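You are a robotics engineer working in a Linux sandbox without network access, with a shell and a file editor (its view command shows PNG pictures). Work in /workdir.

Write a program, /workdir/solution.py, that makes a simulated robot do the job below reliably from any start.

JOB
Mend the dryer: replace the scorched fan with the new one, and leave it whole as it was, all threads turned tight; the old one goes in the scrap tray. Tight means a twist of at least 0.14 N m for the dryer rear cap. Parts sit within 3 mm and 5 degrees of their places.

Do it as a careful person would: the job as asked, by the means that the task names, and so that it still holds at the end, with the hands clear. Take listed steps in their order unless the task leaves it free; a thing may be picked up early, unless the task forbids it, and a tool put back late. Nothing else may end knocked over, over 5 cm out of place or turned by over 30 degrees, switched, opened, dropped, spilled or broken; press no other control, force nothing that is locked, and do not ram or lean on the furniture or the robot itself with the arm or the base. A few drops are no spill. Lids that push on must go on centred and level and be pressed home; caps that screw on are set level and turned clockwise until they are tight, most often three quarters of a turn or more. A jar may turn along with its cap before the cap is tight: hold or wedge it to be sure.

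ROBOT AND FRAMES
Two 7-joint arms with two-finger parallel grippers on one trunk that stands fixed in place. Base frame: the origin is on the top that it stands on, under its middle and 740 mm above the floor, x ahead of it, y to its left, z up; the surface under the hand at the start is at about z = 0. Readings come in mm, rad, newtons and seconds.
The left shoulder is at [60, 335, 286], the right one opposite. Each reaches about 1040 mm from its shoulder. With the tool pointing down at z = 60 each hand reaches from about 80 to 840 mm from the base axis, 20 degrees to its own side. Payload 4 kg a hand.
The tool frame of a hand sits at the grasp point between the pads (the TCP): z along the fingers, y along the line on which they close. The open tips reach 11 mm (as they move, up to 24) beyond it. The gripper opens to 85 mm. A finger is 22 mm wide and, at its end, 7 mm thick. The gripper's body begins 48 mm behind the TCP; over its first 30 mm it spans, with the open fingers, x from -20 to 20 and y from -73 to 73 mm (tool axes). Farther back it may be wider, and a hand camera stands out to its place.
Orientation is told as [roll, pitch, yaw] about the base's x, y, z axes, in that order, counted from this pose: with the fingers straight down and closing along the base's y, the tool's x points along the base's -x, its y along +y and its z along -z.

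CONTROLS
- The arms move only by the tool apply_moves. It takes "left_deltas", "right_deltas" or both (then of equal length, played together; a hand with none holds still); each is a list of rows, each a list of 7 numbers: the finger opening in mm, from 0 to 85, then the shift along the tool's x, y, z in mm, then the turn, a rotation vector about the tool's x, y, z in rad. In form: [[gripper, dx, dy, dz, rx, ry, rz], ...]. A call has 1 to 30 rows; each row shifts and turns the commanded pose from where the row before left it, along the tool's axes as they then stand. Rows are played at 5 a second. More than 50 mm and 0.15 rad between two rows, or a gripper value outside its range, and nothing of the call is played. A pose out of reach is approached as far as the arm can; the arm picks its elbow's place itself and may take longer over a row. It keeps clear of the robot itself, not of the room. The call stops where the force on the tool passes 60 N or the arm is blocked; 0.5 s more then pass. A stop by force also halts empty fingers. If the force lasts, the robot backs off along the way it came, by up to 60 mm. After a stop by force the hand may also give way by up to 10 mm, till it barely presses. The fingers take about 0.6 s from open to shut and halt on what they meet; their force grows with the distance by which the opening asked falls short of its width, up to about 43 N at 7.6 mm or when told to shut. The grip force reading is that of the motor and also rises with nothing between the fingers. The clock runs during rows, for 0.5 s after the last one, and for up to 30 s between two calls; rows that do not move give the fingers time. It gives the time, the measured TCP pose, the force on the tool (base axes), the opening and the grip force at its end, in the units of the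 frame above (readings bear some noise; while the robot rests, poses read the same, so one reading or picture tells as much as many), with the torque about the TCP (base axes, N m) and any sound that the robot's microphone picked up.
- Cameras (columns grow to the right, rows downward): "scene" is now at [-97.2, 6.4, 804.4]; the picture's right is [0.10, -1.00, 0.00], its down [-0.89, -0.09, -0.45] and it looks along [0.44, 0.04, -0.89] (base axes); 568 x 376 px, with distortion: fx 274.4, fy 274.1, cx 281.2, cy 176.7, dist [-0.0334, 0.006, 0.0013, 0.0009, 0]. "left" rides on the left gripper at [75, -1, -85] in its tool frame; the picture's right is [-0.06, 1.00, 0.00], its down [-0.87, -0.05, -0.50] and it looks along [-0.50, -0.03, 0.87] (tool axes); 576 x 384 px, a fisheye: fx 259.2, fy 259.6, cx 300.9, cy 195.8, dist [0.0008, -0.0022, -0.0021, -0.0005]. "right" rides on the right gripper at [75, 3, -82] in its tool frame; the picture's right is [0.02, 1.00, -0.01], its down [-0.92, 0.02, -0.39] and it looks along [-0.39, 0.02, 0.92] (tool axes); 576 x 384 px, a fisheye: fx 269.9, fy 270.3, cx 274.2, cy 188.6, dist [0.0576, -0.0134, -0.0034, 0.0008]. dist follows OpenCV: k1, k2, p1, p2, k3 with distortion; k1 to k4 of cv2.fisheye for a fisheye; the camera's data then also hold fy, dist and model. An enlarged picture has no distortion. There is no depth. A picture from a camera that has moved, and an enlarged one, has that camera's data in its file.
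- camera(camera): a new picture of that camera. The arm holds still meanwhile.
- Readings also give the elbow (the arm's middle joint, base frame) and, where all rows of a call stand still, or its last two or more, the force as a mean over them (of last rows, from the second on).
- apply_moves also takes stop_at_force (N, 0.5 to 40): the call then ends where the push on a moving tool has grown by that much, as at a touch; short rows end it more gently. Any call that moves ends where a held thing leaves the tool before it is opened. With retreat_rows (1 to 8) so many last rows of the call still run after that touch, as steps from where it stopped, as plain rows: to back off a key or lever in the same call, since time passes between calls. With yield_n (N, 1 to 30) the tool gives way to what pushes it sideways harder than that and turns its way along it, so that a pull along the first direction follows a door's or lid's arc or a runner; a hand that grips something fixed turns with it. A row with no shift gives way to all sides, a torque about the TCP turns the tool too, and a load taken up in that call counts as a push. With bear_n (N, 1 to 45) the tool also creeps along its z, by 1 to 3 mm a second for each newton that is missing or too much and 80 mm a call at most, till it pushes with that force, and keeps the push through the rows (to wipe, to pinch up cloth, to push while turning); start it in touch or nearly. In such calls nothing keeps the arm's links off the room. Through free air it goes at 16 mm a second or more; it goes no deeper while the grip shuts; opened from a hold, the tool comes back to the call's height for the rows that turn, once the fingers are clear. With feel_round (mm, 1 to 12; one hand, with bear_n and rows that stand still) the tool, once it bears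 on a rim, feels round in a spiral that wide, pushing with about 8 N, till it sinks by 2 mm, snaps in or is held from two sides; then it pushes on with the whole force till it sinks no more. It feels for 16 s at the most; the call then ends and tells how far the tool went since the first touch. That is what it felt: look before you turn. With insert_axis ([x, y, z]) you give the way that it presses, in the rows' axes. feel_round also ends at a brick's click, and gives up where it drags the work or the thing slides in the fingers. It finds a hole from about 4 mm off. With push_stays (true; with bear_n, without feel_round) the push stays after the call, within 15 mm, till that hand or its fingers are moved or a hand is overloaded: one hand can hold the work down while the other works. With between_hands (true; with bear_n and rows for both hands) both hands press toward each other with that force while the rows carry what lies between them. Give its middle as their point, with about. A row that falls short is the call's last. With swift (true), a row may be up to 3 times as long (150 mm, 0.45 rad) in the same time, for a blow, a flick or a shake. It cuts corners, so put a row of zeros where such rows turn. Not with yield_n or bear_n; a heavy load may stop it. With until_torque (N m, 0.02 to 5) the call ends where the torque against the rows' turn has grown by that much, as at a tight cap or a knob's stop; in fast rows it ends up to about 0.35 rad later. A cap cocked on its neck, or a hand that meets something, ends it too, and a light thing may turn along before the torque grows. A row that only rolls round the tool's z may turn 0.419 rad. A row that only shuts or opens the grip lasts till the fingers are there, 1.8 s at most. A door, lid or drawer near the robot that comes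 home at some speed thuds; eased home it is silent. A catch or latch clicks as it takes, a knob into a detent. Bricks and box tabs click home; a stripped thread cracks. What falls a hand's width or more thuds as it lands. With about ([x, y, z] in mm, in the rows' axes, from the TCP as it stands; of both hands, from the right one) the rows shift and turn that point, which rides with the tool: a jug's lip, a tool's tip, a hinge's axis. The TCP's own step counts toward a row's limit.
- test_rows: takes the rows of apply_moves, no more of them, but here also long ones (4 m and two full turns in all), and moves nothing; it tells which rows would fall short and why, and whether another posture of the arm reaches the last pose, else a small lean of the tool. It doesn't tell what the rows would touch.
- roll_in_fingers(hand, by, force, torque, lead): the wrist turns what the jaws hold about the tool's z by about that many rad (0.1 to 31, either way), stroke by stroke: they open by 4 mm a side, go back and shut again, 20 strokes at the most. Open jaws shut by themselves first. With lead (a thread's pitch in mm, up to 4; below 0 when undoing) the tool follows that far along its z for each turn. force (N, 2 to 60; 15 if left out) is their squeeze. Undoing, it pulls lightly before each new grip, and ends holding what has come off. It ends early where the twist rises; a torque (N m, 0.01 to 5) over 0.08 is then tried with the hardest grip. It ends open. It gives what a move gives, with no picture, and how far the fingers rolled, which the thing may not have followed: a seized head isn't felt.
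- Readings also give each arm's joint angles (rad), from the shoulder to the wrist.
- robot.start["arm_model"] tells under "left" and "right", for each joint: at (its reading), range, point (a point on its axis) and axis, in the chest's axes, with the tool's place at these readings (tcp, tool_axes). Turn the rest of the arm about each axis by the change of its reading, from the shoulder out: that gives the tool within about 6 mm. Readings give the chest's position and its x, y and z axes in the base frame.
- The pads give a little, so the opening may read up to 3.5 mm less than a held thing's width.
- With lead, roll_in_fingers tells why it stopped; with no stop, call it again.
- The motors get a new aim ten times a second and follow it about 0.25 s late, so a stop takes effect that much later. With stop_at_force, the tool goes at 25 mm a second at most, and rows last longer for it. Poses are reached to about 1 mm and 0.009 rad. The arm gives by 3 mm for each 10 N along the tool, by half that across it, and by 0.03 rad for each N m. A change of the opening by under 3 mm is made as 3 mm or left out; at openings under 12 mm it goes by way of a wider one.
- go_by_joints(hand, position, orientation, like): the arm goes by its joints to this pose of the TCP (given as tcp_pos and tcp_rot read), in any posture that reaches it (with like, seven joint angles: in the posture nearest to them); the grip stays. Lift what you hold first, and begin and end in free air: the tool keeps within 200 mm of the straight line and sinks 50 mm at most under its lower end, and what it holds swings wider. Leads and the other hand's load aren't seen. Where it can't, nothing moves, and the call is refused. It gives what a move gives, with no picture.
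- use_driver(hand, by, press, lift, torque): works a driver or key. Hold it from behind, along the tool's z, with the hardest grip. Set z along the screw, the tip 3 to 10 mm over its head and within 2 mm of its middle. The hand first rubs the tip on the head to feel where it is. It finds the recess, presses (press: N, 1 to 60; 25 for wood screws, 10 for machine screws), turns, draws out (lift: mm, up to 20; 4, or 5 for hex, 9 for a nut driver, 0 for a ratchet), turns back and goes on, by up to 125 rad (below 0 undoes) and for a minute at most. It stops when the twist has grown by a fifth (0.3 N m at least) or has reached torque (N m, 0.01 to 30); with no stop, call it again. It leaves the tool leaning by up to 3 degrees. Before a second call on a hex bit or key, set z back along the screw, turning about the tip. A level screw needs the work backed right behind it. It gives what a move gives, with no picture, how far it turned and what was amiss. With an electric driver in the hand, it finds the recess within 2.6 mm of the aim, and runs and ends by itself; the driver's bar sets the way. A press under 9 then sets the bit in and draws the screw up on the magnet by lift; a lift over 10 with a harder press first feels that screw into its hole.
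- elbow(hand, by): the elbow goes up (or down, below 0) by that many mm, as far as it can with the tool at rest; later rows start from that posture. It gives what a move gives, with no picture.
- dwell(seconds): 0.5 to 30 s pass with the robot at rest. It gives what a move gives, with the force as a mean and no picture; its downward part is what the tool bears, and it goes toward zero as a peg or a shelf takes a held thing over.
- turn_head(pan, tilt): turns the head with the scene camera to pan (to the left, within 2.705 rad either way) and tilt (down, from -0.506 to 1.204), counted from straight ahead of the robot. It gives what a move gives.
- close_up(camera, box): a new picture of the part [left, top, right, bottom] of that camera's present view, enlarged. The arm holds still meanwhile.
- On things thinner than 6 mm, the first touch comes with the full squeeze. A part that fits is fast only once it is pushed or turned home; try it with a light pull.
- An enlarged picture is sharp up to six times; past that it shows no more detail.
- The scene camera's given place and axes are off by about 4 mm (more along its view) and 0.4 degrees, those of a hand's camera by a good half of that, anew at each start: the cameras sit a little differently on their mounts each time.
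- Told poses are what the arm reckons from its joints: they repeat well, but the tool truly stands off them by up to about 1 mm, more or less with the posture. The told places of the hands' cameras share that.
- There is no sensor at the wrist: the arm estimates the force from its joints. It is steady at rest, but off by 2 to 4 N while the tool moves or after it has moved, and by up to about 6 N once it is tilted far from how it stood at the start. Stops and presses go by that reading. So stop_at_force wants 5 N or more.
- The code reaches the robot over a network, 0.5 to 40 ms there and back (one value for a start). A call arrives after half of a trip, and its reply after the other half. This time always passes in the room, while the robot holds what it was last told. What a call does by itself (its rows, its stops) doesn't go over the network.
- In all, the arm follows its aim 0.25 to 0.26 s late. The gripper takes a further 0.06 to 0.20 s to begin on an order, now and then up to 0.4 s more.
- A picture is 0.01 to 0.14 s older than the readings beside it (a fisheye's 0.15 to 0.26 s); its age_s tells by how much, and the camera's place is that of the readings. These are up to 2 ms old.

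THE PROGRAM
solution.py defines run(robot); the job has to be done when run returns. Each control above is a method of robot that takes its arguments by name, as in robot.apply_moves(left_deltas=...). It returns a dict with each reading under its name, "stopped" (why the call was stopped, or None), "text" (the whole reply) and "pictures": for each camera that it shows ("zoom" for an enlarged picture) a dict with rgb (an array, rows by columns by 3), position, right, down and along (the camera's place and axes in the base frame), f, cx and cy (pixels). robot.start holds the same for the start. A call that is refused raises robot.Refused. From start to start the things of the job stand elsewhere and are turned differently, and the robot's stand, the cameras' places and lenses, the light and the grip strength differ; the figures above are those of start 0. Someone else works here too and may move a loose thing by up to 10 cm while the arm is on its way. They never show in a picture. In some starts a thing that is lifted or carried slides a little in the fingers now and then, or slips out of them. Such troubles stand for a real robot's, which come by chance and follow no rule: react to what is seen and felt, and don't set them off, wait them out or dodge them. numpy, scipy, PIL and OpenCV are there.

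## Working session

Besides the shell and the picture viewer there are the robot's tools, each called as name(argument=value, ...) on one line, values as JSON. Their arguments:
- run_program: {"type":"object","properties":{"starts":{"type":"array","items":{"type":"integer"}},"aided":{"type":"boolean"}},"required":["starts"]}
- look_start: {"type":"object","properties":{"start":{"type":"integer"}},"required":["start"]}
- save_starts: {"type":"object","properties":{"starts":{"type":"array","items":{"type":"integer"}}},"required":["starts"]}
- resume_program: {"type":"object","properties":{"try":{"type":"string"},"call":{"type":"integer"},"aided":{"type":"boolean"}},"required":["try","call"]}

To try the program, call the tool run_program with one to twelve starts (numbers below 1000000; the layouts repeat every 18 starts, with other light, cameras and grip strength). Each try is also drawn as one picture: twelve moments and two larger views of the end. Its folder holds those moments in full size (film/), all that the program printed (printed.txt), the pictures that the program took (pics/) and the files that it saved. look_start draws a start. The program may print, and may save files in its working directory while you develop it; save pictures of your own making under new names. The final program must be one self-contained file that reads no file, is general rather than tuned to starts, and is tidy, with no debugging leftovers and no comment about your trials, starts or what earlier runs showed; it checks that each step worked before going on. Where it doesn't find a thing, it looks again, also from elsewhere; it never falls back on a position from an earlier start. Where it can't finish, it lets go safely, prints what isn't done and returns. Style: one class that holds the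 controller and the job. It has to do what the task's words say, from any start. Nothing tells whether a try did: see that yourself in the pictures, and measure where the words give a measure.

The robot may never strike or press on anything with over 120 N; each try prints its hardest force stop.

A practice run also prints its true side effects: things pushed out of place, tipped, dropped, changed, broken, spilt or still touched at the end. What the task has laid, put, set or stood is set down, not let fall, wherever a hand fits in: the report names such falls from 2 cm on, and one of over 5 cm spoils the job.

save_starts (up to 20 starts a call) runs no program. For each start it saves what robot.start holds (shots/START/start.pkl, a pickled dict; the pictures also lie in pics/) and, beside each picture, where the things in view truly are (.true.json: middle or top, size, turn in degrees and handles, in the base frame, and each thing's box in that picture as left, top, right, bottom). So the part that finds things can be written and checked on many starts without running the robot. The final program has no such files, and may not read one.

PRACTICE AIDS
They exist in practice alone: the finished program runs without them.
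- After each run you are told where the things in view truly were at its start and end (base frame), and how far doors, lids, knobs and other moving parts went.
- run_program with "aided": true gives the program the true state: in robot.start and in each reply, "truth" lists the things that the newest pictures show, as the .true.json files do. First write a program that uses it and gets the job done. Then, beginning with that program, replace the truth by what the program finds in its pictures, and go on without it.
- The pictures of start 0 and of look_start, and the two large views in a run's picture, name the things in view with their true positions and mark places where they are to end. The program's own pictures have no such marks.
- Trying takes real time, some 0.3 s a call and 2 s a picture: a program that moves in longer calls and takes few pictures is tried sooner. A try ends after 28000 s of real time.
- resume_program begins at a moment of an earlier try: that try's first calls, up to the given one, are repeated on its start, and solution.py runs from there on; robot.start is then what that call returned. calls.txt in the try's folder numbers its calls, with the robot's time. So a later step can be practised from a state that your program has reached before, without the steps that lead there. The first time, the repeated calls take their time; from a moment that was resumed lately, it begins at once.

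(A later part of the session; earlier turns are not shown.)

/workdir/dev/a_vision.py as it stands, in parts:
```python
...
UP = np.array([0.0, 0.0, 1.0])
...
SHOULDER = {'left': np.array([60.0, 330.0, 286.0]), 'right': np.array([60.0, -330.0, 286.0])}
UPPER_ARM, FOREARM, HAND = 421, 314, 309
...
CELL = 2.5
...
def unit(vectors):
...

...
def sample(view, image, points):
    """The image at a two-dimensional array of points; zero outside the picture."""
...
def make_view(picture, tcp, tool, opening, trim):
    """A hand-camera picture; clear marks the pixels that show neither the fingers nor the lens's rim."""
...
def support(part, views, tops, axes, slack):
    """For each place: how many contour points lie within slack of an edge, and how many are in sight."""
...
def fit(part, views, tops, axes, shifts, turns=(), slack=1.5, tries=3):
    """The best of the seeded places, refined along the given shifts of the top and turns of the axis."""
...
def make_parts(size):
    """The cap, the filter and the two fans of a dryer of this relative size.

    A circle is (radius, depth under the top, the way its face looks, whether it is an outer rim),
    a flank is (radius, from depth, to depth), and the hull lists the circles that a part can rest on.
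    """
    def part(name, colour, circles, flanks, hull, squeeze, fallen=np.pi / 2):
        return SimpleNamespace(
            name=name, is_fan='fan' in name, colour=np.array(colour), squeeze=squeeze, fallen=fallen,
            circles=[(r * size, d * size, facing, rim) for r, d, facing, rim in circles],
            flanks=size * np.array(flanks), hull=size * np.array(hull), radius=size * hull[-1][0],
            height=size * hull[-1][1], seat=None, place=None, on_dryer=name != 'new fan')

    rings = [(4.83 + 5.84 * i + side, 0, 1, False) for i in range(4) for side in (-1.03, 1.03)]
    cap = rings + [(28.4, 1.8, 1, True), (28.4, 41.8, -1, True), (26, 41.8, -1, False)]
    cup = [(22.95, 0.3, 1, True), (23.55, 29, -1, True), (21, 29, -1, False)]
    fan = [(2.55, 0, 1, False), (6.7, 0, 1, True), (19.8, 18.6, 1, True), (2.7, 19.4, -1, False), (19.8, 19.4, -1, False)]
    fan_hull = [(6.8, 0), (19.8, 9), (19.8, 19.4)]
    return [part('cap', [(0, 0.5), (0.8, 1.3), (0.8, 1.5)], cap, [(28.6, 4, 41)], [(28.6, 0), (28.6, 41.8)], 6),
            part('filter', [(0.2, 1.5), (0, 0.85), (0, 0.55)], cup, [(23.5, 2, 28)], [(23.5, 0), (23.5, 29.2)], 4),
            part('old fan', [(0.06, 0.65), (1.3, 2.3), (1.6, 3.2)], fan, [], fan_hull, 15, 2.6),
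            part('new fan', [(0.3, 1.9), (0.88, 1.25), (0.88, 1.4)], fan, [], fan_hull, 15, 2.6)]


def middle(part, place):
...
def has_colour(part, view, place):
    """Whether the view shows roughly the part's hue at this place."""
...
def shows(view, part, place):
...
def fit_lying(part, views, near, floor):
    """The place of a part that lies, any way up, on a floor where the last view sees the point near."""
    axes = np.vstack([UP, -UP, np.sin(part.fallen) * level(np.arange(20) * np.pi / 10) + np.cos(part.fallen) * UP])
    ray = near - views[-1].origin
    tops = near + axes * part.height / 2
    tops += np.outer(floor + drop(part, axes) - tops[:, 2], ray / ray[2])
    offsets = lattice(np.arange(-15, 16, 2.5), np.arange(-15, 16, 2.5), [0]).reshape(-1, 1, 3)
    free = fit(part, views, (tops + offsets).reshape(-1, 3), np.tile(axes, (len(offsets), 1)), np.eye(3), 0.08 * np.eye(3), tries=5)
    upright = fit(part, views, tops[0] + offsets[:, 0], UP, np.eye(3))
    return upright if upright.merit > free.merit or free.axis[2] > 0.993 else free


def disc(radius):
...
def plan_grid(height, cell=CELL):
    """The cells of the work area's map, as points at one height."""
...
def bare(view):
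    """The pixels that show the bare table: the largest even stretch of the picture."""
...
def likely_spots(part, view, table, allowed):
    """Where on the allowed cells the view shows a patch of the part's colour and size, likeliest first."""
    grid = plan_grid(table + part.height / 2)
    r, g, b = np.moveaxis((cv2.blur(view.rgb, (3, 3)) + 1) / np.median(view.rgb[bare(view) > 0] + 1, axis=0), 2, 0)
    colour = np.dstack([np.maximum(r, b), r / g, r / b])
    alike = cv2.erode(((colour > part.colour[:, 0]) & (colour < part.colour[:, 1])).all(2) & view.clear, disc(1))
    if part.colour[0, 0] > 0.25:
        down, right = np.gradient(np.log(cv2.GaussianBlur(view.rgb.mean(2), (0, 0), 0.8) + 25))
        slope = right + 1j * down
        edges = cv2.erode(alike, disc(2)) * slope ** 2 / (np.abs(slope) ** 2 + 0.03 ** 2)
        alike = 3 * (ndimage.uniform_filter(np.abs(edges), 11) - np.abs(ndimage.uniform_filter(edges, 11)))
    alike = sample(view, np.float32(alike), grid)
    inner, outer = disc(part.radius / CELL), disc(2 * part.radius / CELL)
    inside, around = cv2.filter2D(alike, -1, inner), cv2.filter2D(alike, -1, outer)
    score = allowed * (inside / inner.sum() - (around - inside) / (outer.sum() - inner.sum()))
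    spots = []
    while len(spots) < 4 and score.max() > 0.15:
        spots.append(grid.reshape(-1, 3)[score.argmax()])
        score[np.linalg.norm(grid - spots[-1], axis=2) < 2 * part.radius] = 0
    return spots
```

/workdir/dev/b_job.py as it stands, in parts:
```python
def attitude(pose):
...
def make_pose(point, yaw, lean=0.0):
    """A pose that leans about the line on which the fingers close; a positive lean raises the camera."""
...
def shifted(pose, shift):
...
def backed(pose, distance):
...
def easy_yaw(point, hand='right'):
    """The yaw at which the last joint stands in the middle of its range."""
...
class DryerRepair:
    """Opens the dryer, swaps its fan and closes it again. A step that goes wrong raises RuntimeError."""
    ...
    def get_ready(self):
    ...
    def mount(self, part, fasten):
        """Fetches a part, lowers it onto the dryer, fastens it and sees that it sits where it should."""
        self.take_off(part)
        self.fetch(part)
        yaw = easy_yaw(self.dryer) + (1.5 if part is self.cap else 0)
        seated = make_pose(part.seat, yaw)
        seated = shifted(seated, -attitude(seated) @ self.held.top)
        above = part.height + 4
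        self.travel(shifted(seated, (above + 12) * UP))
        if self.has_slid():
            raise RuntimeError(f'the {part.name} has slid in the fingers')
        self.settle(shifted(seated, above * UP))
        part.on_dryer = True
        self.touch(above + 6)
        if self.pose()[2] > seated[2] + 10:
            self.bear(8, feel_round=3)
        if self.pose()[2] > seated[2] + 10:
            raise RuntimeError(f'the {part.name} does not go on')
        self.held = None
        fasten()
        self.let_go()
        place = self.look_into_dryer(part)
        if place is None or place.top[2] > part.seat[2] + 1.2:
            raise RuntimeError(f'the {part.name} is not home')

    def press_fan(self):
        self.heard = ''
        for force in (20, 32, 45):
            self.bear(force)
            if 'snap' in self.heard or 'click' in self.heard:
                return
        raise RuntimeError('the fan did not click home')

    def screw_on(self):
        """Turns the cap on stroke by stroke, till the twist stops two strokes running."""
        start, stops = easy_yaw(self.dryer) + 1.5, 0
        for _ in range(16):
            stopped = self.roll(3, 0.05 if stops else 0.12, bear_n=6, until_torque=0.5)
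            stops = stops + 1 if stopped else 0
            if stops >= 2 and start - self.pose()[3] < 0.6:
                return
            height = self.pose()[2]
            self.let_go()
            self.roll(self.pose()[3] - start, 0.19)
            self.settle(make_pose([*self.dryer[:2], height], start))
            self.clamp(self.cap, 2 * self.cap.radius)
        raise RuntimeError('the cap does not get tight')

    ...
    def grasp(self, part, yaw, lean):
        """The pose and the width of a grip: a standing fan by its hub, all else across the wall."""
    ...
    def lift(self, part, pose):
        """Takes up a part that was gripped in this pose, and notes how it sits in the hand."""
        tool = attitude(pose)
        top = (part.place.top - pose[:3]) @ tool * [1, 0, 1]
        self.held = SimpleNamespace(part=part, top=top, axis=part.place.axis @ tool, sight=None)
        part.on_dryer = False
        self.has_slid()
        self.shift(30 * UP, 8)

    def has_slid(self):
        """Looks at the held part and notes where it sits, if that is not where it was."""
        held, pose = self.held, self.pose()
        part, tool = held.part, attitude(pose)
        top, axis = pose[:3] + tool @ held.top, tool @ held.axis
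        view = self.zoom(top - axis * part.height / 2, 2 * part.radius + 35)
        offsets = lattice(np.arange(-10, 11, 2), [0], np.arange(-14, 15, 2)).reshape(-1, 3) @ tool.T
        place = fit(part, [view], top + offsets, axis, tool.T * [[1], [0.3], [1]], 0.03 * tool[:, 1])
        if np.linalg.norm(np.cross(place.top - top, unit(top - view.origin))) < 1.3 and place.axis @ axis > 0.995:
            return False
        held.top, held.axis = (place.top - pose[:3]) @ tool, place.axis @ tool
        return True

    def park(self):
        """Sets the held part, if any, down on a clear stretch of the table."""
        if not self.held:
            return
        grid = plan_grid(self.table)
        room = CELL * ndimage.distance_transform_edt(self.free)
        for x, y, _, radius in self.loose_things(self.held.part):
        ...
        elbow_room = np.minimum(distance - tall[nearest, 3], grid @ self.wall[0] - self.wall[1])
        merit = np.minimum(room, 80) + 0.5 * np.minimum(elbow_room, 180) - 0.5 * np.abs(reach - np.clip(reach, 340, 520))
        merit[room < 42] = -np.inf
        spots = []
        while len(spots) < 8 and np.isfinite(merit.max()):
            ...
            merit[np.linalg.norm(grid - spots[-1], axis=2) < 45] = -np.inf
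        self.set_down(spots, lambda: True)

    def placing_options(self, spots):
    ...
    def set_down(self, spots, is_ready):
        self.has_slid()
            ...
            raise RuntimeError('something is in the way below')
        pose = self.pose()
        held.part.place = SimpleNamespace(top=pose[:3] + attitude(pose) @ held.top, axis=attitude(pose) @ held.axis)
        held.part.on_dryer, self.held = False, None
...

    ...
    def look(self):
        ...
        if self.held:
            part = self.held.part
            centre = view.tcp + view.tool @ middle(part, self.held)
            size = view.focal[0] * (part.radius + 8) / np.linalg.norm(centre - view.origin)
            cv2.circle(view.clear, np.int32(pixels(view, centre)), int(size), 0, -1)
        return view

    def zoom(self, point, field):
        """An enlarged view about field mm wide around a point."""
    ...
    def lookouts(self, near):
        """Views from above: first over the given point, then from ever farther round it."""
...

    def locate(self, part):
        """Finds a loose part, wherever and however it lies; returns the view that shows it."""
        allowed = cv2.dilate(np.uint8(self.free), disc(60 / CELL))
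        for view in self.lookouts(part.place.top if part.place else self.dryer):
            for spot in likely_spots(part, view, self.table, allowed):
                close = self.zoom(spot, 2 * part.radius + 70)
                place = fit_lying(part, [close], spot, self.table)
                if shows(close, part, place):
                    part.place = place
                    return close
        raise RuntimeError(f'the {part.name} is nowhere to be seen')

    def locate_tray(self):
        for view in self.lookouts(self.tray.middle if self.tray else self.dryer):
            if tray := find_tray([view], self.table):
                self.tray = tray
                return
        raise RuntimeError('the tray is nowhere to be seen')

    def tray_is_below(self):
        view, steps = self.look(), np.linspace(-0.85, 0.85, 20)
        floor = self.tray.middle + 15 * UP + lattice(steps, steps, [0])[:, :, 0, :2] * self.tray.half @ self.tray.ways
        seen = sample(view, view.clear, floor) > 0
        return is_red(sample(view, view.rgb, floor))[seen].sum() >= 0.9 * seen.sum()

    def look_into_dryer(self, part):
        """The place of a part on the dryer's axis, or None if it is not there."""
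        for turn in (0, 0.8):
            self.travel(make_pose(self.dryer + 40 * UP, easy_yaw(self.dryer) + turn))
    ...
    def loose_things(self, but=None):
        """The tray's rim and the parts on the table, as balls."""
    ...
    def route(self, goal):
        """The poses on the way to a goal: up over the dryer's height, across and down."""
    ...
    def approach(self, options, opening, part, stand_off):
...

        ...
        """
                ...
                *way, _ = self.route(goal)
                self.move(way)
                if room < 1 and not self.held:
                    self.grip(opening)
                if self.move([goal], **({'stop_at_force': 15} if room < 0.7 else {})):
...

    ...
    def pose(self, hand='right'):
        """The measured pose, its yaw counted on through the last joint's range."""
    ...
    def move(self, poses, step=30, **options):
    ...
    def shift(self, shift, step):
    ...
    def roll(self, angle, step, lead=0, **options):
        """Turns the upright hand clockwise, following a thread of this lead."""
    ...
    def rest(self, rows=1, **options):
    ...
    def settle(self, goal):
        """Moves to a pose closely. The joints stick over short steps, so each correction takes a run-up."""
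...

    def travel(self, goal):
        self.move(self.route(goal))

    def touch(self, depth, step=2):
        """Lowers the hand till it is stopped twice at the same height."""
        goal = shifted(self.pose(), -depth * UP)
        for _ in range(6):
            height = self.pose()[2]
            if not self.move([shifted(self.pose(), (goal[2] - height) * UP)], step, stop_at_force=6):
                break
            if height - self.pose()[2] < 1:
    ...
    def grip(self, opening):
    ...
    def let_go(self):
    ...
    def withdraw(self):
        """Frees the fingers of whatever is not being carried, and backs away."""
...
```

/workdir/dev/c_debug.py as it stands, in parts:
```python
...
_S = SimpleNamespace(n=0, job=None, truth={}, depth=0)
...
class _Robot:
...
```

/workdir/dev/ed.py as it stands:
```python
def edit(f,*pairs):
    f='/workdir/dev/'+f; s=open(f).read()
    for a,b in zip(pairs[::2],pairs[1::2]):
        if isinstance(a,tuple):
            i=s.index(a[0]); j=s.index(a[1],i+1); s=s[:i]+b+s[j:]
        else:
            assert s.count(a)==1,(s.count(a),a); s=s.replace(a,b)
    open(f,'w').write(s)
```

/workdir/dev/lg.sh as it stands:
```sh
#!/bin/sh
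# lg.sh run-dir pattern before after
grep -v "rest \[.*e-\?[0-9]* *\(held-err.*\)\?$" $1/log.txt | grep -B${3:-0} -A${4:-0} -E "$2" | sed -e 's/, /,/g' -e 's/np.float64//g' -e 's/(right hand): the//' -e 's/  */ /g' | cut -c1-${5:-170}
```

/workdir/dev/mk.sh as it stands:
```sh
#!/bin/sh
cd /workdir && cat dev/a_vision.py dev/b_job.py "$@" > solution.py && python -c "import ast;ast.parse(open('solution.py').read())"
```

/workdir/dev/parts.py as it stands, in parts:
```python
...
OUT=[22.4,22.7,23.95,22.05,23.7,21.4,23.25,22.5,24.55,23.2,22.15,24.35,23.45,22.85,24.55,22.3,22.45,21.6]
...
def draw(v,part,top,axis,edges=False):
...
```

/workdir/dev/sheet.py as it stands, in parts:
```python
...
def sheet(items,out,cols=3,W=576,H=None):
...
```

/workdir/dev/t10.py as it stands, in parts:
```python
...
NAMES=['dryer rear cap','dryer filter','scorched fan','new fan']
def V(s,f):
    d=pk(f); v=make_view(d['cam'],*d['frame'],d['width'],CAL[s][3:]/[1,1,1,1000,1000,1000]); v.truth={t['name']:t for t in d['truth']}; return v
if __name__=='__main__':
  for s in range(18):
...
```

```bash
cd /workdir && dev/lg.sh runs/023_start1 "SEE|TROUBLE|< has|< appr|HEARD|mount/touch|bear_n" | sed -n '14,200p'
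```

```text
--
 < approach ([-37.51,180.08,24.94,-1.38,0.0,0.0],'room',1.0) 0.1s
--
 SEE 24 old fan True 0.90 share 0.85 colour True [196.4,113.2,180.3] [0.0,0.0,1.0] foot 160.7 ERR [0.4,0.2,-0.5] tilt 0/0
--
 225 scrap/take_off/shift [196.6,113.4,216.0] F [0.6,-0.7,0.0] Tz -0.29 g 13.3 49.5 q [0.0,1.1,-0.0] e-16 HEARD pop 
--
 < has_slid (False,[-0.7,-0.0,17.0],[0.002,-0.004,-1.0],'fit',[-1.4,0.1,18.1],[-0.056,-0.004,-0.998],(0.81),25) 0.3s
--
 < has_slid (False,[-0.7,-0.0,17.0],[0.002,-0.004,-1.0],'fit',[-1.4,-0.1,18.6],[-0.049,-0.004,-0.999],(0.85),27) 0.3s
--
 < approach ([119.26,-200.65,41.43,-1.46,-0.52,-0.06],'room',1.0) 0.1s
--
 SEE 31 old fan True 0.89 share 0.86 colour True [121.3,-221.5,22.7] [0.0,0.0,1.0] foot 3.0 ERR [0.3,0.5,-0.1] tilt 0/0
--
 SEE 33 new fan True 0.77 share 0.59 colour True [148.4,246.7,18.8] [0.0,0.0,1.0] foot -0.8 ERR [1.4,0.7,0.0] tilt 0/0
--
 < approach ([-3.07,-0.52],'room',1.0) 0.3s
 SEE 34 new fan True 0.77 share 0.65 colour True [148.6,246.5,19.7] [0.0,0.0,1.0] foot 0.0 ERR [1.6,0.5,0.9] tilt 0/0
--
 < has_slid (False,[2.7,0.0,19.8],[-0.497,0.003,-0.868],'fit',[2.4,-0.1,20.8],[-0.522,0.003,-0.853],(0.72),35) 0.3s
--
 < has_slid (False,[2.7,0.0,19.8],[-0.497,0.003,-0.868],'fit',[2.2,-0.1,20.6],[-0.523,0.003,-0.852],(0.74),36) 0.3s
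--
 < approach ([-143.89,175.01,34.23,-1.38,-0.51,-0.1],'room',1.0) 0.1s
--
 SEE 38 new fan True 0.83 share 0.80 colour True [-142.3,167.4,20.3] [0.0,0.0,1.0] foot 0.6 ERR [0.7,0.4,1.5] tilt 0/0
--
 < approach ([-1.18,0.0],'room',1.0) 0.0s
 SEE 39 new fan True 0.86 share 0.76 colour True [-142.3,167.1,18.5] [0.0,0.0,1.0] foot -1.2 ERR [0.7,0.1,-0.4] tilt 0/0
--
 < has_slid (False,[0.0,0.0,16.8],[0.0,0.005,-1.0],'fit',[-0.6,0.0,17.8],[0.047,0.005,-0.999],(0.8),40) 0.3s
--
 < has_slid (True,[-1.2,1.0,19.5],[-0.05,0.005,-0.999],'fit',[-1.1,0.2,18.7],[-0.052,0.003,-0.999],(0.74),41) 0.3s
--
 < has_slid (False,[-1.2,1.0,19.5],[-0.05,0.005,-0.999],'fit',[-0.7,0.1,18.2],[-0.071,0.005,-0.997],(0.75),42) 0.3s
--
 < approach ([-143.63,167.83,36.15,-1.18,0.0,0.0],'room',1.0) 0.1s
--
 SEE 44 new fan True 0.83 share 0.79 colour True [-142.4,168.0,19.7] [0.0,0.0,1.0] foot 0.0 ERR [0.6,1.0,0.8] tilt 0/0
--
 < approach ([-1.18,0.0],'room',1.0) 0.0s
 SEE 45 new fan True 0.87 share 0.81 colour True [-142.4,167.8,18.5] [0.0,0.0,1.0] foot -1.2 ERR [0.6,0.8,-0.4] tilt 0/0
--
 < has_slid (False,[-0.5,-0.0,16.8],[0.007,0.0,-1.0],'fit',[-1.3,-0.2,18.2],[-0.052,0.0,-0.999],(0.86),46) 0.3s
--
 < has_slid (False,[-0.5,-0.0,16.8],[0.007,0.0,-1.0],'fit',[-1.6,0.1,18.3],[-0.064,-0.0,-0.998],(0.76),47) 0.3s
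--
 377 mount/touch [196.9,113.8,198.4] F [0.3,-1.0,2.4] Tz -0.01 g 13.6 48.8 q [0.2,1.1,-0.2] e-61 {'stop_at_force': 6} STOP row 14 force on the tool changed by as much as 
 378 mount/touch [196.9,113.8,198.4] F [0.7,-1.6,1.5] Tz -0.04 g 13.6 48.5 q [0.2,1.1,-0.2] e-61 {'stop_at_force': 6} STOP row 3 force on the tool changed by as much as h
 381 mount/press_fan/bear/rest [196.7,114.0,198.2] F [-1.8,-5.8,20.0] Tz -0.05 g 13.6 48.9 q [0.2,1.1,-0.2] e-61 {'bear_n': 20} 
 384 mount/press_fan/bear/rest [196.7,114.0,198.0] F [-2.5,-9.4,31.6] Tz -0.05 g 13.6 49.0 q [0.2,1.1,-0.2] e-61 {'bear_n': 32} 
 387 mount/press_fan/bear/rest [196.5,113.8,197.1] F [-2.8,-12.6,45.6] Tz 0.03 g 13.6 48.7 q [0.2,1.1,-0.2] e-61 {'bear_n': 45} HEARD snap 
--
 SEE 48 new fan True 0.85 share 0.81 colour True [196.4,113.2,180.3] [0.0,0.0,1.0] foot 160.7 ERR [0.4,0.2,-0.5] tilt 0/0
--
 SEE 50 filter True 1.03 share 0.95 colour True [-36.0,181.9,32.5] [0.0,0.0,1.0] foot 2.9 ERR [1.0,1.9,3.7] tilt 0/0
--
 < approach ([-1.24,0.0],'room',1.0) 0.0s
 SEE 51 filter True 1.03 share 0.86 colour True [-36.2,181.2,29.3] [0.0,0.0,1.0] foot -0.3 ERR [0.8,1.2,0.5] tilt 0/0
--
 < has_slid (False,[-0.2,0.0,-0.4],[0.0,0.0,-1.0],'fit',[-0.3,0.0,0.4],[0.001,-0.0,-1.0],(0.88),52) 0.3s
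--
 < has_slid (False,[-0.2,0.0,-0.4],[0.0,0.0,-1.0],'fit',[-0.3,0.1,0.2],[0.007,0.0,-1.0],(0.88),53) 0.3s
--
 428 mount/touch [196.6,114.2,185.9] F [2.4,-1.7,1.7] Tz 0.03 g 47.9 19.4 q [0.2,1.1,-0.2] e-63 {'stop_at_force': 6} STOP row 20 force on the tool changed by as much as h
 429 mount/touch [196.6,114.2,185.9] F [2.6,-2.0,1.2] Tz 0.01 g 47.9 19.4 q [0.2,1.1,-0.2] e-63 {'stop_at_force': 6} STOP row 3 force on the tool changed by as much as he
 432 mount/bear/rest [196.6,114.3,185.8] F [0.7,-3.9,12.0] Tz -0.07 g 47.9 19.8 q [0.2,1.1,-0.2] e-63 {'bear_n': 12} 
--
 SEE 54 filter True 0.93 share 0.75 colour True [196.4,113.2,185.1] [0.0,0.0,1.0] foot 155.5 ERR [0.4,0.2,-0.7] tilt 0/0
--
 SEE 56 cap False 0.20 share 0.20 colour True [417.0,139.4,21.9] [0.99,0.07,-0.1] foot -6.9 ERR [14.9,240.8,4.0] tilt 96/0
 SEE 57 cap False 0.24 share 0.22 colour True [115.0,-342.7,31.3] [0.64,-0.77,-0.0] foot 2.3 ERR [-279.6,-223.5,11.3] tilt 90/0
 SEE 58 cap False 0.57 share 0.51 colour True [494.0,-269.9,24.2] [1.0,0.01,0.0] foot -4.9 ERR [91.8,-167.2,4.2] tilt 90/0
 SEE 59 cap False 0.49 share 0.41 colour True [482.9,-348.3,25.3] [0.98,-0.18,0.05] foot -5.9 ERR [81.1,-241.5,4.2] tilt 87/0
--
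 SEE 61 cap False 0.45 share 0.40 colour True [38.1,-12.0,22.7] [-0.02,-1.0,-0.03] foot -6.3 ERR [-342.5,112.1,3.2] tilt 91/0
 SEE 62 cap False 0.32 share 0.32 colour True [444.4,-265.8,24.6] [-0.98,0.17,-0.06] foot -4.3 ERR [84.2,-166.4,5.8] tilt 93/0
 SEE 63 cap False 0.29 share 0.29 colour True [426.5,-535.4,27.4] [1.0,0.0,0.05] foot -3.7 ERR [24.3,-432.4,6.3] tilt 87/0
 SEE 64 cap False 0.31 share 0.29 colour True [80.1,-293.9,30.9] [-0.87,0.27,0.42] foot -13.1 ERR [-282.5,-196.5,2.0] tilt 65/0
--
 SEE 66 cap False 0.26 share 0.26 colour True [41.8,9.4,27.4] [0.35,0.94,0.06] foot -4.0 ERR [-346.5,92.5,6.2] tilt 87/0
 SEE 67 cap False 0.43 share 0.35 colour True [98.4,-320.3,25.7] [0.06,-0.99,0.13] foot -8.5 ERR [-283.9,-196.3,3.0] tilt 83/0
 SEE 68 cap False 0.46 share 0.46 colour True [303.8,-560.1,19.7] [0.98,-0.15,-0.13] foot -9.1 ERR [-98.0,-453.9,2.4] tilt 97/0
 SEE 69 cap False 0.28 share 0.28 colour True [-38.0,59.9,31.4] [0.15,0.94,0.3] foot -8.8 ERR [-422.1,142.9,5.1] tilt 73/0
--
 SEE 71 cap True 0.93 share 0.79 colour True [380.4,-103.1,44.0] [0.0,0.0,1.0] foot 1.7 ERR [-0.6,-0.1,2.8] tilt 0/0
--
 < approach ([-2.53,0.0],'room',1.0) 0.0s
 SEE 72 cap True 0.98 share 0.71 colour True [381.0,-103.3,41.5] [0.0,0.0,1.0] foot -0.9 ERR [-0.0,-0.3,0.3] tilt 0/0
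--
 < has_slid (False,[0.1,0.0,-10.7],[-0.004,0.003,-1.0],'fit',[0.6,0.1,-11.8],[-0.012,0.003,-1.0],(0.88),73) 0.4s
--
 < has_slid (True,[0.3,-0.2,-12.6],[-0.01,0.003,-1.0],'fit',[0.9,-0.0,-12.6],[-0.01,0.003,-1.0],(0.88),74) 0.4s
--
 < has_slid (False,[0.3,-0.2,-12.6],[-0.01,0.003,-1.0],'fit',[0.7,-0.1,-12.8],[-0.009,0.003,-1.0],(0.89),75) 0.4s
--
 < approach ([382.27,-103.03,26.02,-2.53,0.0,-0.0],'room',(-0.55)) 0.1s
--
 SEE 77 cap False 0.27 share 0.21 colour True [103.7,-294.2,29.7] [0.03,-0.99,0.16] foot -5.5 ERR [-278.0,-170.3,6.4] tilt 81/0
 SEE 78 cap False 0.20 share 0.20 colour True [400.8,137.7,22.0] [0.99,0.03,-0.15] foot -6.7 ERR [-1.2,240.0,5.1] tilt 98/0
 SEE 79 cap False 0.56 share 0.50 colour True [493.9,-270.1,25.3] [1.0,0.01,0.0] foot -3.8 ERR [91.7,-167.3,5.2] tilt 90/0
 SEE 80 cap False 0.33 share 0.27 colour True [441.0,-339.1,25.4] [-0.97,0.23,0.01] foot -4.1 ERR [80.6,-240.9,5.1] tilt 89/0
--
 SEE 82 cap False 0.44 share 0.40 colour True [40.1,31.8,24.8] [0.02,1.0,0.02] foot -5.0 ERR [-341.4,113.6,4.4] tilt 89/0
 SEE 83 cap False 0.32 share 0.32 colour True [443.4,-268.4,18.6] [-0.98,0.19,-0.12] foot -10.1 ERR [83.1,-169.3,1.1] tilt 97/0
 SEE 84 cap False 0.30 share 0.30 colour True [425.0,-555.5,26.9] [1.0,-0.03,0.01] foot -2.6 ERR [22.8,-451.8,6.6] tilt 89/0
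 SEE 85 cap False 0.46 share 0.46 colour True [-36.8,34.6,28.6] [0.06,0.98,0.21] foot -8.7 ERR [-419.1,117.0,4.1] tilt 78/0
--
 SEE 87 cap False 0.23 share 0.23 colour True [42.6,20.8,28.1] [0.3,0.94,0.15] foot -6.9 ERR [-344.8,103.9,4.9] tilt 81/0
 SEE 88 cap False 0.47 share 0.42 colour True [100.0,-274.4,21.4] [0.01,0.98,-0.18] foot -7.1 ERR [-281.2,-192.3,5.2] tilt 100/0
 SEE 89 cap False 0.45 share 0.45 colour True [310.4,-561.0,19.3] [0.98,-0.15,-0.12] foot -9.5 ERR [-91.4,-454.9,1.8] tilt 97/0
 SEE 90 cap False 0.28 share 0.28 colour True [-44.7,71.0,20.4] [-0.19,0.96,-0.21] foot -8.0 ERR [-421.6,153.7,4.8] tilt 102/0
--
 SEE 92 cap True 0.93 share 0.79 colour True [381.0,-102.8,44.8] [0.0,0.0,1.0] foot 2.4 ERR [-0.0,0.2,3.6] tilt 0/0
--
 < approach ([-2.53,0.0],'room',1.0) 0.0s
 SEE 93 cap True 0.98 share 0.68 colour True [381.8,-103.1,41.6] [0.0,0.0,1.0] foot -0.8 ERR [0.8,-0.1,0.4] tilt 0/0
--
 < has_slid (False,[0.1,-0.0,-11.5],[-0.002,-0.002,-1.0],'fit',[0.6,0.0,-11.7],[-0.01,-0.002,-1.0],(0.89),94) 0.4s
--
 < has_slid (False,[0.1,-0.0,-11.5],[-0.002,-0.002,-1.0],'fit',[0.5,-0.1,-12.1],[-0.013,-0.002,-1.0],(0.89),95) 0.3s
--
 579 mount/touch [196.7,113.1,186.5] F [0.8,1.4,2.8] Tz -0.04 g 58.0 29.1 q [0.4,1.1,1.1] e-113 {'stop_at_force': 6} STOP row 24 force on the tool changed by as much as h
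 580 mount/touch [196.7,113.1,186.5] F [0.7,1.3,2.8] Tz -0.07 g 58.0 28.6 q [0.4,1.1,1.1] e-113 {'stop_at_force': 6} STOP row 3 force on the tool changed by as much as he
--
 586 mount/screw_on/roll [195.6,113.4,185.5] F [-2.1,-2.2,5.9] Tz -0.12 g 58.0 28.4 q [-0.0,1.0,-1.5] e-5 {'bear_n': 6,'until_torque': 0.5} 
--
 600 mount/screw_on/roll [196.2,113.3,185.3] F [0.3,-2.6,7.4] Tz -0.07 g 58.5 28.7 q [-0.0,1.0,-1.5] e-5 {'bear_n': 6,'until_torque': 0.5} 
--
 614 mount/screw_on/roll [196.2,113.3,184.5] F [-0.4,-2.0,5.1] Tz 0.05 g 58.5 28.8 q [-0.0,1.0,-1.5] e-5 {'bear_n': 6,'until_torque': 0.5} 
--
 627 mount/screw_on/roll [196.0,113.3,183.6] F [2.2,-2.6,6.3] Tz -0.11 g 58.0 28.8 q [-0.0,1.0,-1.5] e-5 {'bear_n': 6,'until_torque': 0.5} 
--
 641 mount/screw_on/roll [196.2,113.4,183.0] F [1.8,-0.8,3.7] Tz -0.1 g 58.8 29.0 q [-0.0,1.0,-1.5] e-5 {'bear_n': 6,'until_torque': 0.5} 
--
 659 mount/screw_on/roll [195.8,113.4,182.7] F [-0.3,-2.7,6.1] Tz -0.13 g 58.5 27.7 q [0.0,1.0,-1.5] e-6 {'bear_n': 6,'until_torque': 0.5} 
--
 672 mount/screw_on/roll [196.1,113.3,181.5] F [0.0,0.6,1.7] Tz -0.36 g 58.8 25.8 q [0.0,1.0,-1.4] e-11 {'bear_n': 6,'until_torque': 0.5} STOP row 25 torque grew by the a
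--
 680 mount/screw_on/roll [195.1,113.8,181.3] F [-0.8,0.5,0.9] Tz -0.25 g 58.5 28.6 q [0.4,1.1,1.0] e-112 {'bear_n': 6,'until_torque': 0.5} STOP row 4 torque grew by the a
--
 SEE 96 cap True 0.98 share 0.90 colour True [196.4,113.2,191.2] [0.0,0.0,1.0] foot 148.8 ERR [0.4,0.2,0.0] tilt 0/0
--
 SEE 99 old fan True 0.91 share 0.88 colour True [121.4,-221.5,22.7] [0.0,0.0,1.0] foot 3.0 ERR [0.4,0.5,-0.2] tilt 0/0
```

```bash
cd /workdir && dev/lg.sh runs/023_start0 "SEE|TROUBLE|< appr|test fails" 0 0 220 | awk '/test fails/{n++; if(n%60==1)print; next}{print}' | sed -n '7,200p'; tail -1 runs/023_start0/log.txt
```

```text
--
 SEE 21 filter True 1.01 share 0.93 colour True [190.3,160.0,182.2] [0.0,0.0,1.0] foot 153.1 ERR [0.3,-0.0,-0.3] tilt 0/0
--
 test fails _aside/park/set_down/approach/can_follow right hand would fall short: row 4,5,6,7,8,9 (row 4: the arm would meet the robot's body; short by 42.0 mm and 0.035 rad; another posture of the 
 test fails _aside/park/set_down/approach/can_follow right hand would fall short: row 4,5,6,7,8,9 (row 4: the arm would meet the robot's body; short by 30.0 mm and 0.0 rad; another posture of the ar
--
 < approach ([362.61,37.72,25.93,-2.26,0.0,-0.0],'room',1.0) 0.9s
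--
 SEE 24 old fan True 0.91 share 0.89 colour True [190.3,160.0,176.7] [0.0,0.0,1.0] foot 157.3 ERR [0.3,-0.0,-1.0] tilt 0/0
--
 < approach ([95.43,-157.0,41.81,-1.96,-0.32,0.13],'room',1.0) 0.1s
--
 SEE 31 old fan True 0.90 share 0.89 colour True [91.4,-167.8,22.8] [0.0,0.0,1.0] foot 3.5 ERR [0.4,0.2,0.2] tilt 0/0
--
 SEE 33 new fan True 0.74 share 0.74 colour True [450.6,192.6,5.0] [-0.8,-0.02,-0.6] foot -5.5 ERR [369.3,-2.2,0.8] tilt 127/0
--
 TROUBLE there is no room for the hand with the new fan
--
 SEE 35 new fan False 0.35 share 0.31 colour True [518.2,206.7,-1.8] [-0.32,0.18,-0.93] foot -4.3 ERR [432.3,9.9,-2.8] tilt 158/0
 SEE 36 new fan True 0.65 share 0.55 colour True [90.7,193.8,20.6] [0.0,0.0,1.0] foot 1.2 ERR [1.7,-1.2,0.9] tilt 0/0
--
 < approach ([0.17,-0.35],'room',(0.68)) 0.4s
 SEE 37 new fan True 0.85 share 0.50 colour True [89.4,195.4,18.8] [0.0,0.0,1.0] foot -0.6 ERR [0.4,0.4,-0.9] tilt 0/0
--
 test fails fetch/park/set_down/approach/can_follow right hand would fall short: row 3,4,5,6,7,8,9 (row 3: the arm would meet the robot's body; short by 20.0 mm and 0.017 rad; another posture of t
 test fails fetch/park/set_down/approach/can_follow right hand would fall short: row 3,4,5,6,7,8,9 (row 3: the arm would meet the robot's body; short by 34.0 mm and 0.07 rad; another posture of th
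--
 < approach ([-158.28,145.79,34.94,-1.34,-0.34,-0.08],'room',1.0) 1.0s
--
 SEE 41 new fan True 0.87 share 0.83 colour True [-157.4,143.4,19.2] [0.0,0.0,1.0] foot -0.2 ERR [-0.4,0.4,-0.5] tilt 0/0
--
 < approach ([-1.14,0.0],'room',1.0) 0.0s
 SEE 42 new fan True 0.87 share 0.83 colour True [-157.4,143.2,18.3] [0.0,0.0,1.0] foot -1.1 ERR [-0.4,0.2,-1.4] tilt 0/0
--
 SEE 45 new fan True 0.89 share 0.85 colour True [190.3,160.0,177.1] [0.0,0.0,1.0] foot 157.8 ERR [0.3,-0.0,-0.5] tilt 0/0
--
 SEE 47 filter True 1.05 share 1.01 colour True [363.0,38.0,30.4] [0.0,0.0,1.0] foot 1.3 ERR [1.0,-0.0,1.8] tilt 0/0
--
 < approach ([-2.26,0.0],'room',1.0) 0.0s
 SEE 48 filter True 0.97 share 0.92 colour True [362.9,37.9,27.9] [0.0,0.0,1.0] foot -1.2 ERR [0.9,-0.1,-0.6] tilt 0/0
--
 SEE 51 filter True 0.98 share 0.85 colour True [190.3,160.0,182.1] [0.0,0.0,1.0] foot 152.9 ERR [0.3,-0.0,-0.5] tilt 0/0
--
 SEE 53 cap False 0.26 share 0.23 colour True [-62.7,-94.9,23.1] [-1.0,-0.01,-0.0] foot -5.4 ERR [3.1,-274.8,2.2] tilt 90/0
 SEE 54 cap False 0.42 share 0.41 colour True [172.4,181.4,21.3] [0.21,0.96,-0.16] foot -6.9 ERR [213.0,-18.8,3.6] tilt 99/0
 SEE 55 cap False 0.08 share 0.08 colour True [225.3,338.2,24.2] [0.29,-0.96,0.01] foot -4.7 ERR [264.3,178.2,3.0] tilt 90/0
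 SEE 56 cap False 0.28 share 0.24 colour True [-26.4,25.2,28.6] [-0.94,-0.32,0.09] foot -3.7 ERR [38.3,-148.2,5.7] tilt 85/0
--
 SEE 58 cap False 0.41 share 0.36 colour True [143.7,194.7,24.0] [-0.99,0.12,-0.04] foot -4.5 ERR [209.4,12.2,3.8] tilt 92/0
 SEE 59 cap False 0.38 share 0.38 colour True [553.5,-121.3,27.7] [0.42,0.87,-0.25] foot 0.1 ERR [589.7,-319.5,12.1] tilt 105/0
 SEE 60 cap False 0.22 share 0.22 colour True [556.2,-50.5,19.6] [0.35,0.91,-0.22] foot -8.2 ERR [593.8,-249.5,3.2] tilt 103/0
 SEE 61 cap False 0.35 share 0.28 colour True [-13.8,20.2,19.2] [0.01,0.96,-0.27] foot -8.3 ERR [31.0,-179.8,3.9] tilt 106/0
--
 SEE 63 cap False 0.33 share 0.28 colour True [138.9,148.8,25.8] [-0.99,0.12,0.01] foot -3.0 ERR [204.6,-33.7,4.7] tilt 90/0
 SEE 64 cap False 0.24 share 0.24 colour True [516.6,-309.8,26.2] [0.58,0.81,-0.1] foot -2.2 ERR [549.4,-506.6,7.3] tilt 96/0
 SEE 65 cap True 0.64 share 0.55 colour True [32.8,24.8,24.7] [-0.0,1.0,-0.03] foot -3.8 ERR [77.9,-176.0,4.3] tilt 92/0
--
 TROUBLE there is no room for the hand with the cap
--
--
 SEE 67 cap True 0.67 share 0.64 colour True [72.9,-297.2,24.9] [-1.0,-0.0,-0.03] foot -3.7 ERR [138.7,-477.1,4.5] tilt 92/0
--
 TROUBLE there is no room for the hand with the cap
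--
 SEE 69 cap False 0.27 share 0.23 colour True [186.6,-496.3,23.9] [-0.99,0.01,-0.13] foot -4.4 ERR [252.2,-676.5,5.6] tilt 98/0
 SEE 70 cap False 0.43 share 0.43 colour True [561.4,70.4,36.7] [-0.17,0.96,0.23] foot -0.7 ERR [609.8,-129.6,10.9] tilt 77/0
 SEE 71 cap False 0.41 share 0.41 colour True [561.6,-16.9,28.0] [0.12,-0.97,-0.2] foot 0.0 ERR [604.2,-176.5,11.1] tilt 101/0
 SEE 72 cap False 0.39 share 0.39 colour True [547.8,-49.4,35.7] [-0.02,0.99,0.13] foot 1.8 ERR [593.3,-250.0,11.9] tilt 82/0
--
 SEE 74 cap True 0.88 share 0.88 colour True [-47.0,180.9,39.4] [0.0,0.0,1.0] foot -2.4 ERR [-2.0,0.9,-2.5] tilt 0/0
--
 < approach ([-1.36,0.0],'room',1.0) 0.0s
 SEE 75 cap True 0.97 share 0.81 colour True [-45.6,180.0,40.6] [0.0,0.0,1.0] foot -1.1 ERR [-0.6,-0.0,-1.2] tilt 0/0
--
 SEE 78 cap True 0.98 share 0.89 colour True [190.3,160.0,188.0] [0.0,0.0,1.0] foot 146.3 ERR [0.3,-0.0,0.2] tilt 0/0
--
 SEE 81 old fan True 0.91 share 0.90 colour True [91.4,-167.8,22.8] [0.0,0.0,1.0] foot 3.5 ERR [0.4,0.2,0.2] tilt 0/0
 cpu 40.279272437
```

```bash
cd /workdir && cat > /tmp/e.py <<'E'
from ed import edit
edit('b_job.py',
('    def press_fan','    def screw_on'),'''    def press_fan(self):
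        """Presses ever harder, giving way to the side, till the fan clicks."""
        self.heard, pressed, start = '', np.zeros(3), self.pose()[:3]
        while 'snap' not in self.heard and self.now['right_wrist_force'][2] < 52 and pressed[2] > -45:
            step = 0.15 * np.array(self.now['right_wrist_force']) * (1 - UP) - 2 * UP
            self.shift(step, 1)
            pressed += step
        self.shift(self.pose()[:3] - start - pressed, 4)
        if 'snap' not in self.heard:
            raise RuntimeError('the fan did not click home')

''',
('        yaw = easy_yaw(self.dryer) + (1.5','        part.on_dryer = True'),'''        seated, above = make_pose(part.seat, easy_yaw(self.dryer) + (1.5 if part is self.cap else 0)), part.height + 4
        self.travel(shifted(seated, (above + 15 + self.held.top[2]) * UP))
        if self.has_slid() and (part.is_fan or self.held.axis[2] > -0.999):
            raise RuntimeError(f'the {part.name} has slid in the fingers')
        seated = shifted(seated, -attitude(seated) @ self.held.top)
        self.settle(shifted(seated, above * UP))
''',
('        place = fit(part, [view], top + offsets','        held.top, held.axis = '),'''        place = fit(part, [view], top + offsets, axis, tool.T[::2], 0.03 * tool[:, 1])
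        if np.linalg.norm(np.cross(place.top - top, unit(top - view.origin))) < 1.5 and place.axis @ axis > 0.994:
            return False
''',
", sight=None","",
"- 0.5 * np.abs(reach - np.clip(reach, 340, 520))\n","- 0.5 * np.abs(reach - np.clip(reach, 340, 520))\n        merit -= 0.5 * np.maximum(0, 200 - grid[..., 0])\n",
('    def locate(self','    def locate_tray'),'''    def locate(self, part):
        """Finds a loose part, however it lies, and returns the view that shows it.

        A place that is new has to be seen from two sides, unless the whole search yields no better.
        """
        grid, allowed = plan_grid(0), cv2.dilate(np.uint8(self.free), disc(55 / CELL))
        for x, y, _, radius in np.vstack([self.obstacles[self.obstacles[:, 2] < 10], self.loose_things(part)]):
            allowed[np.hypot(grid[..., 0] - x, grid[..., 1] - y) < radius] = 0
        known, sightings = [part.place] if part.place else [], []
        for view in self.lookouts(part.place.top if part.place else self.dryer):
            spots = [middle(part, place) for place in known if sample(view, view.clear, place.top[None, None]).all()]
            fresh = []
            for spot in spots + likely_spots(part, view, self.table, allowed):
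                close = self.zoom(spot, 2 * part.radius + 70)
                place = fit_lying(part, [close], spot, self.table)
                if shows(close, part, place):
                    if any(np.linalg.norm(place.top - other.top) < 15 and place.axis @ other.axis > 0.9 for other in known):
                        part.place = place
                        return close
                    fresh.append(place)
                    sightings.append((place, close))
            known += fresh
        if not sightings:
            raise RuntimeError(f'the {part.name} is nowhere to be seen')
        part.place, close = max(sightings, key=lambda sighting: sighting[0].share)
        return close

''',
'''    def travel(self, goal):
        self.move(self.route(goal))
''','''    def travel(self, goal):
        self.move(self.route(goal))
        self.raise_elbow()

    def raise_elbow(self):
        """Brings the elbow back up if it has swung out to the side, where the wall may be."""
        out = unit((backed(self.pose(), HAND)[:3] - SHOULDER['right']) * (1 - UP))
        if abs(np.cross(out, self.now['right_elbow'] - SHOULDER['right'])[2]) > 90:
            self.now = self.robot.elbow(hand='right', by=100)
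''',
"                self.move(way)\n","                self.move(way)\n                self.raise_elbow()\n")
edit('a_vision.py',
('    r, g, b = np.moveaxis((cv2.blur(view.rgb, (3, 3)) + 1)','        down, right = np.gradient(np.log(cv2.GaussianBlur(view.rgb.mean'),'''    is_pale = part.colour[0, 0] > 0.25
    image = cv2.blur(view.rgb if is_pale else cv2.morphologyEx(view.rgb, cv2.MORPH_OPEN, disc(2)), (3, 3))
    r, g, b = np.moveaxis((image + 3) / np.median(view.rgb[bare(view) > 0] + 3, axis=0), 2, 0)
    colour = np.dstack([np.maximum(r, b), r / g, r / b])
    alike = ((colour > part.colour[:, 0]) & (colour < part.colour[:, 1])).all(2) & view.clear
    if is_pale:
''',"cv2.erode(alike, disc(2))","cv2.erode(alike, disc(3))","[(0, 0.5), (0.8, 1.3), (0.8, 1.5)]","[(0, 0.6), (0.75, 1.35), (0.7, 1.55)]")
E
PYTHONPATH=dev python /tmp/e.py; cat > dev/t14.py <<'E'
from t10 import *
def W(f):
    d=pk(f); v=make_view(d['cam'],*d['frame'],d['width'],d['trim']); v.truth={t['name']:t for t in d['truth']}; v.parts=make_parts(d['size']); return v
if __name__=='__main__':
  for f in ['023_start1/055','023_start1/060','023_start1/065','023_start0/052','023_start0/057']:
    v=W(f'runs/{f}.pkl'); m=pk(f'runs/{f[:10]}/map.pkl'); print([round(np.linalg.norm(q-v.truth[NAMES[0]]['centre'])) for q in likely_spots(v.parts[0],v,-4,cv2.dilate(np.uint8(m['free']),disc(22)))])
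  ims=[]
  for f in sorted(glob.glob('runs/020*/*far.pkl')):
    s=int(f.split('start')[1].split('/')[0]); v=V(s,f); pi=['cap','fil','old'].index(f[-10:-7]); p=make_parts(OUT[s]/22.35)[pi]; t=v.truth.get(NAMES[pi])
    if t is None: continue
    b=fit_lying(p,[v],np.array(t['centre'])+[4,-3,0.],-4); (h,),(c,)=support(p,[v],b.top[None],b.axis[None],.5)
    ims.append((draw(v,p,b.top,b.axis),f"{s} {(middle(p,b)-t['centre']).round()} {np.degrees(np.arccos(b.axis[2])):.0f}/{t['tilt']} {h/c:.2f} {int(has_colour(p,v,b))}"))
  sheet(ims,'v/a.png',6,290)
E
python dev/t14.py
```

```text
[7, 475, 251, 384]
[5, 448, 351, 484]
[4, 461, 344, 336]
[6, 418, 273, 225]
[5, 418, 211, 341]/workdir/dev/t14.py:12: RuntimeWarning: invalid value encountered in scalar divide
  ims.append((draw(v,p,b.top,b.axis),f"{s} {(middle(p,b)-t['centre']).round()} {np.degrees(np.arccos(b.axis[2])):.0f}/{t['tilt']} {h/c:.2f} {int(has_colour(p,v,b))}"))
```

View /workdir/v/a.png

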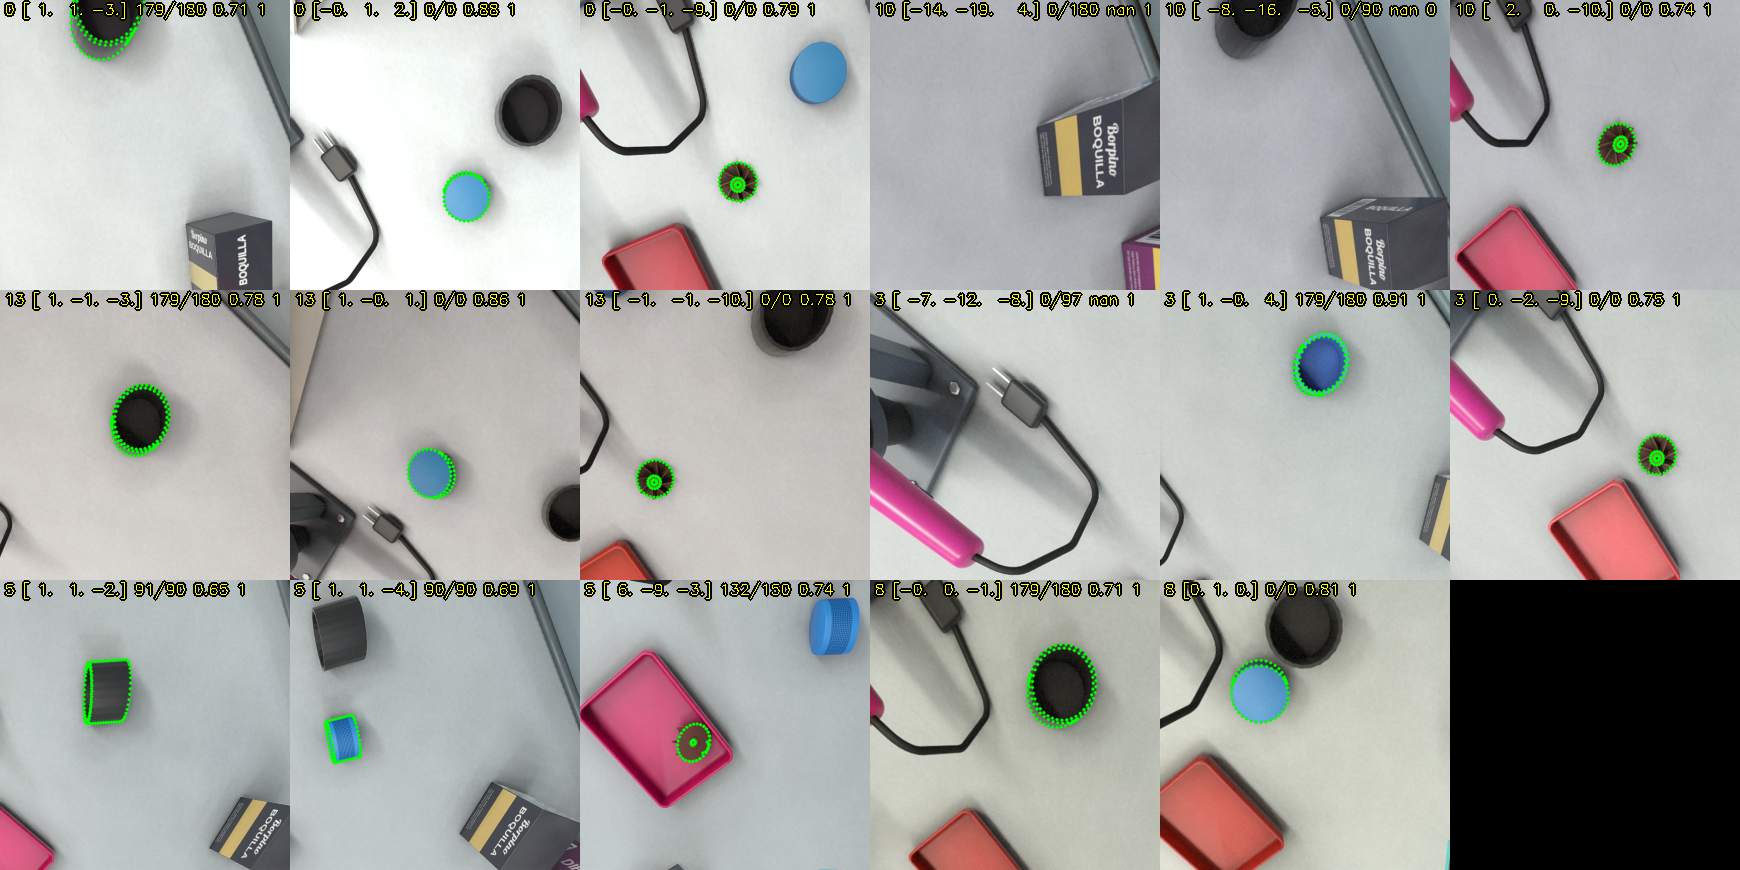

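```bash
cd /workdir && cat > /tmp/e.py <<'E'
from ed import edit
edit('a_vision.py',
('    free = fit(part, views, (tops','    return upright if'),'''    shifts = np.diag([1, 1, 1 if len(views) > 1 else 0.2])
    free = fit(part, views, (tops + offsets).reshape(-1, 3), np.tile(axes, (len(offsets), 1)), shifts, 0.06 * np.eye(3), tries=5)
    upright = fit(part, views, tops[0] + offsets[:, 0], UP, shifts)
''')
edit('b_job.py',
'''        self.set_down(spots, lambda: True)
''','''        part = self.held.part
        self.set_down(spots, lambda: True)
        if part.place.axis[2] > 0.999:
            self.table = part.place.top[2] - part.height
''',
'''        pose = self.pose()
        held.part.place =''','''        self.has_slid()
        pose = self.pose()
        held.part.place =''')
E
PYTHONPATH=dev python /tmp/e.py; cat > dev/p16.py <<'E'
def run(robot):
    j=_S.job=DryerRepair(_Robot(robot)); j.get_ready(); c=j.cap
    c.place=j.look_into_dryer(c); y=easy_yaw(j.dryer)+1.5
    for st in (0.12,0.05):
      for t in (0.1,0.15,0.2,0.25,0.3,0.4):
        j.roll(j.pose()[3]-y+.3,.19); j.roll(-.3,.19); s=j.roll(3 if st>.1 else 1,st,until_torque=t); print('free',st,t,s,round(y-j.pose()[3],2))
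    j.roll(j.pose()[3]-y,.19)
    pose,w=j.grasp(c,y,0); j.grip(w+14); j.settle(pose)
    def yaw(): j.rest(); return _S.truth['dryer rear cap']['yaw']
    for t,st,sq in [(.5,.12,6)]*3+[(.5,.05,6)]*2+[(.8,.05,6),(1.2,.05,6),(1.2,.05,20),(2,.05,20),(4,.1,20)]:
        j.grip(w-sq); a=yaw(); j.heard=''; s=j.roll(3,st,bear_n=6,until_torque=t); T=j.now['right_torque'][2]; r=y-j.pose()[3]
        z=j.pose()[2]; j.let_go(); print(t,st,sq,s,'hand',round(np.degrees(r)),'cap',a,yaw(),'T',T,j.now['right_torque'][2],j.heard)
        j.roll(-r,.19); j.settle(make_pose([*j.dryer[:2],z],y))
    j.withdraw()
E
dev/mk.sh dev/c_debug.py dev/p16.py
```

```text
(no output)
```

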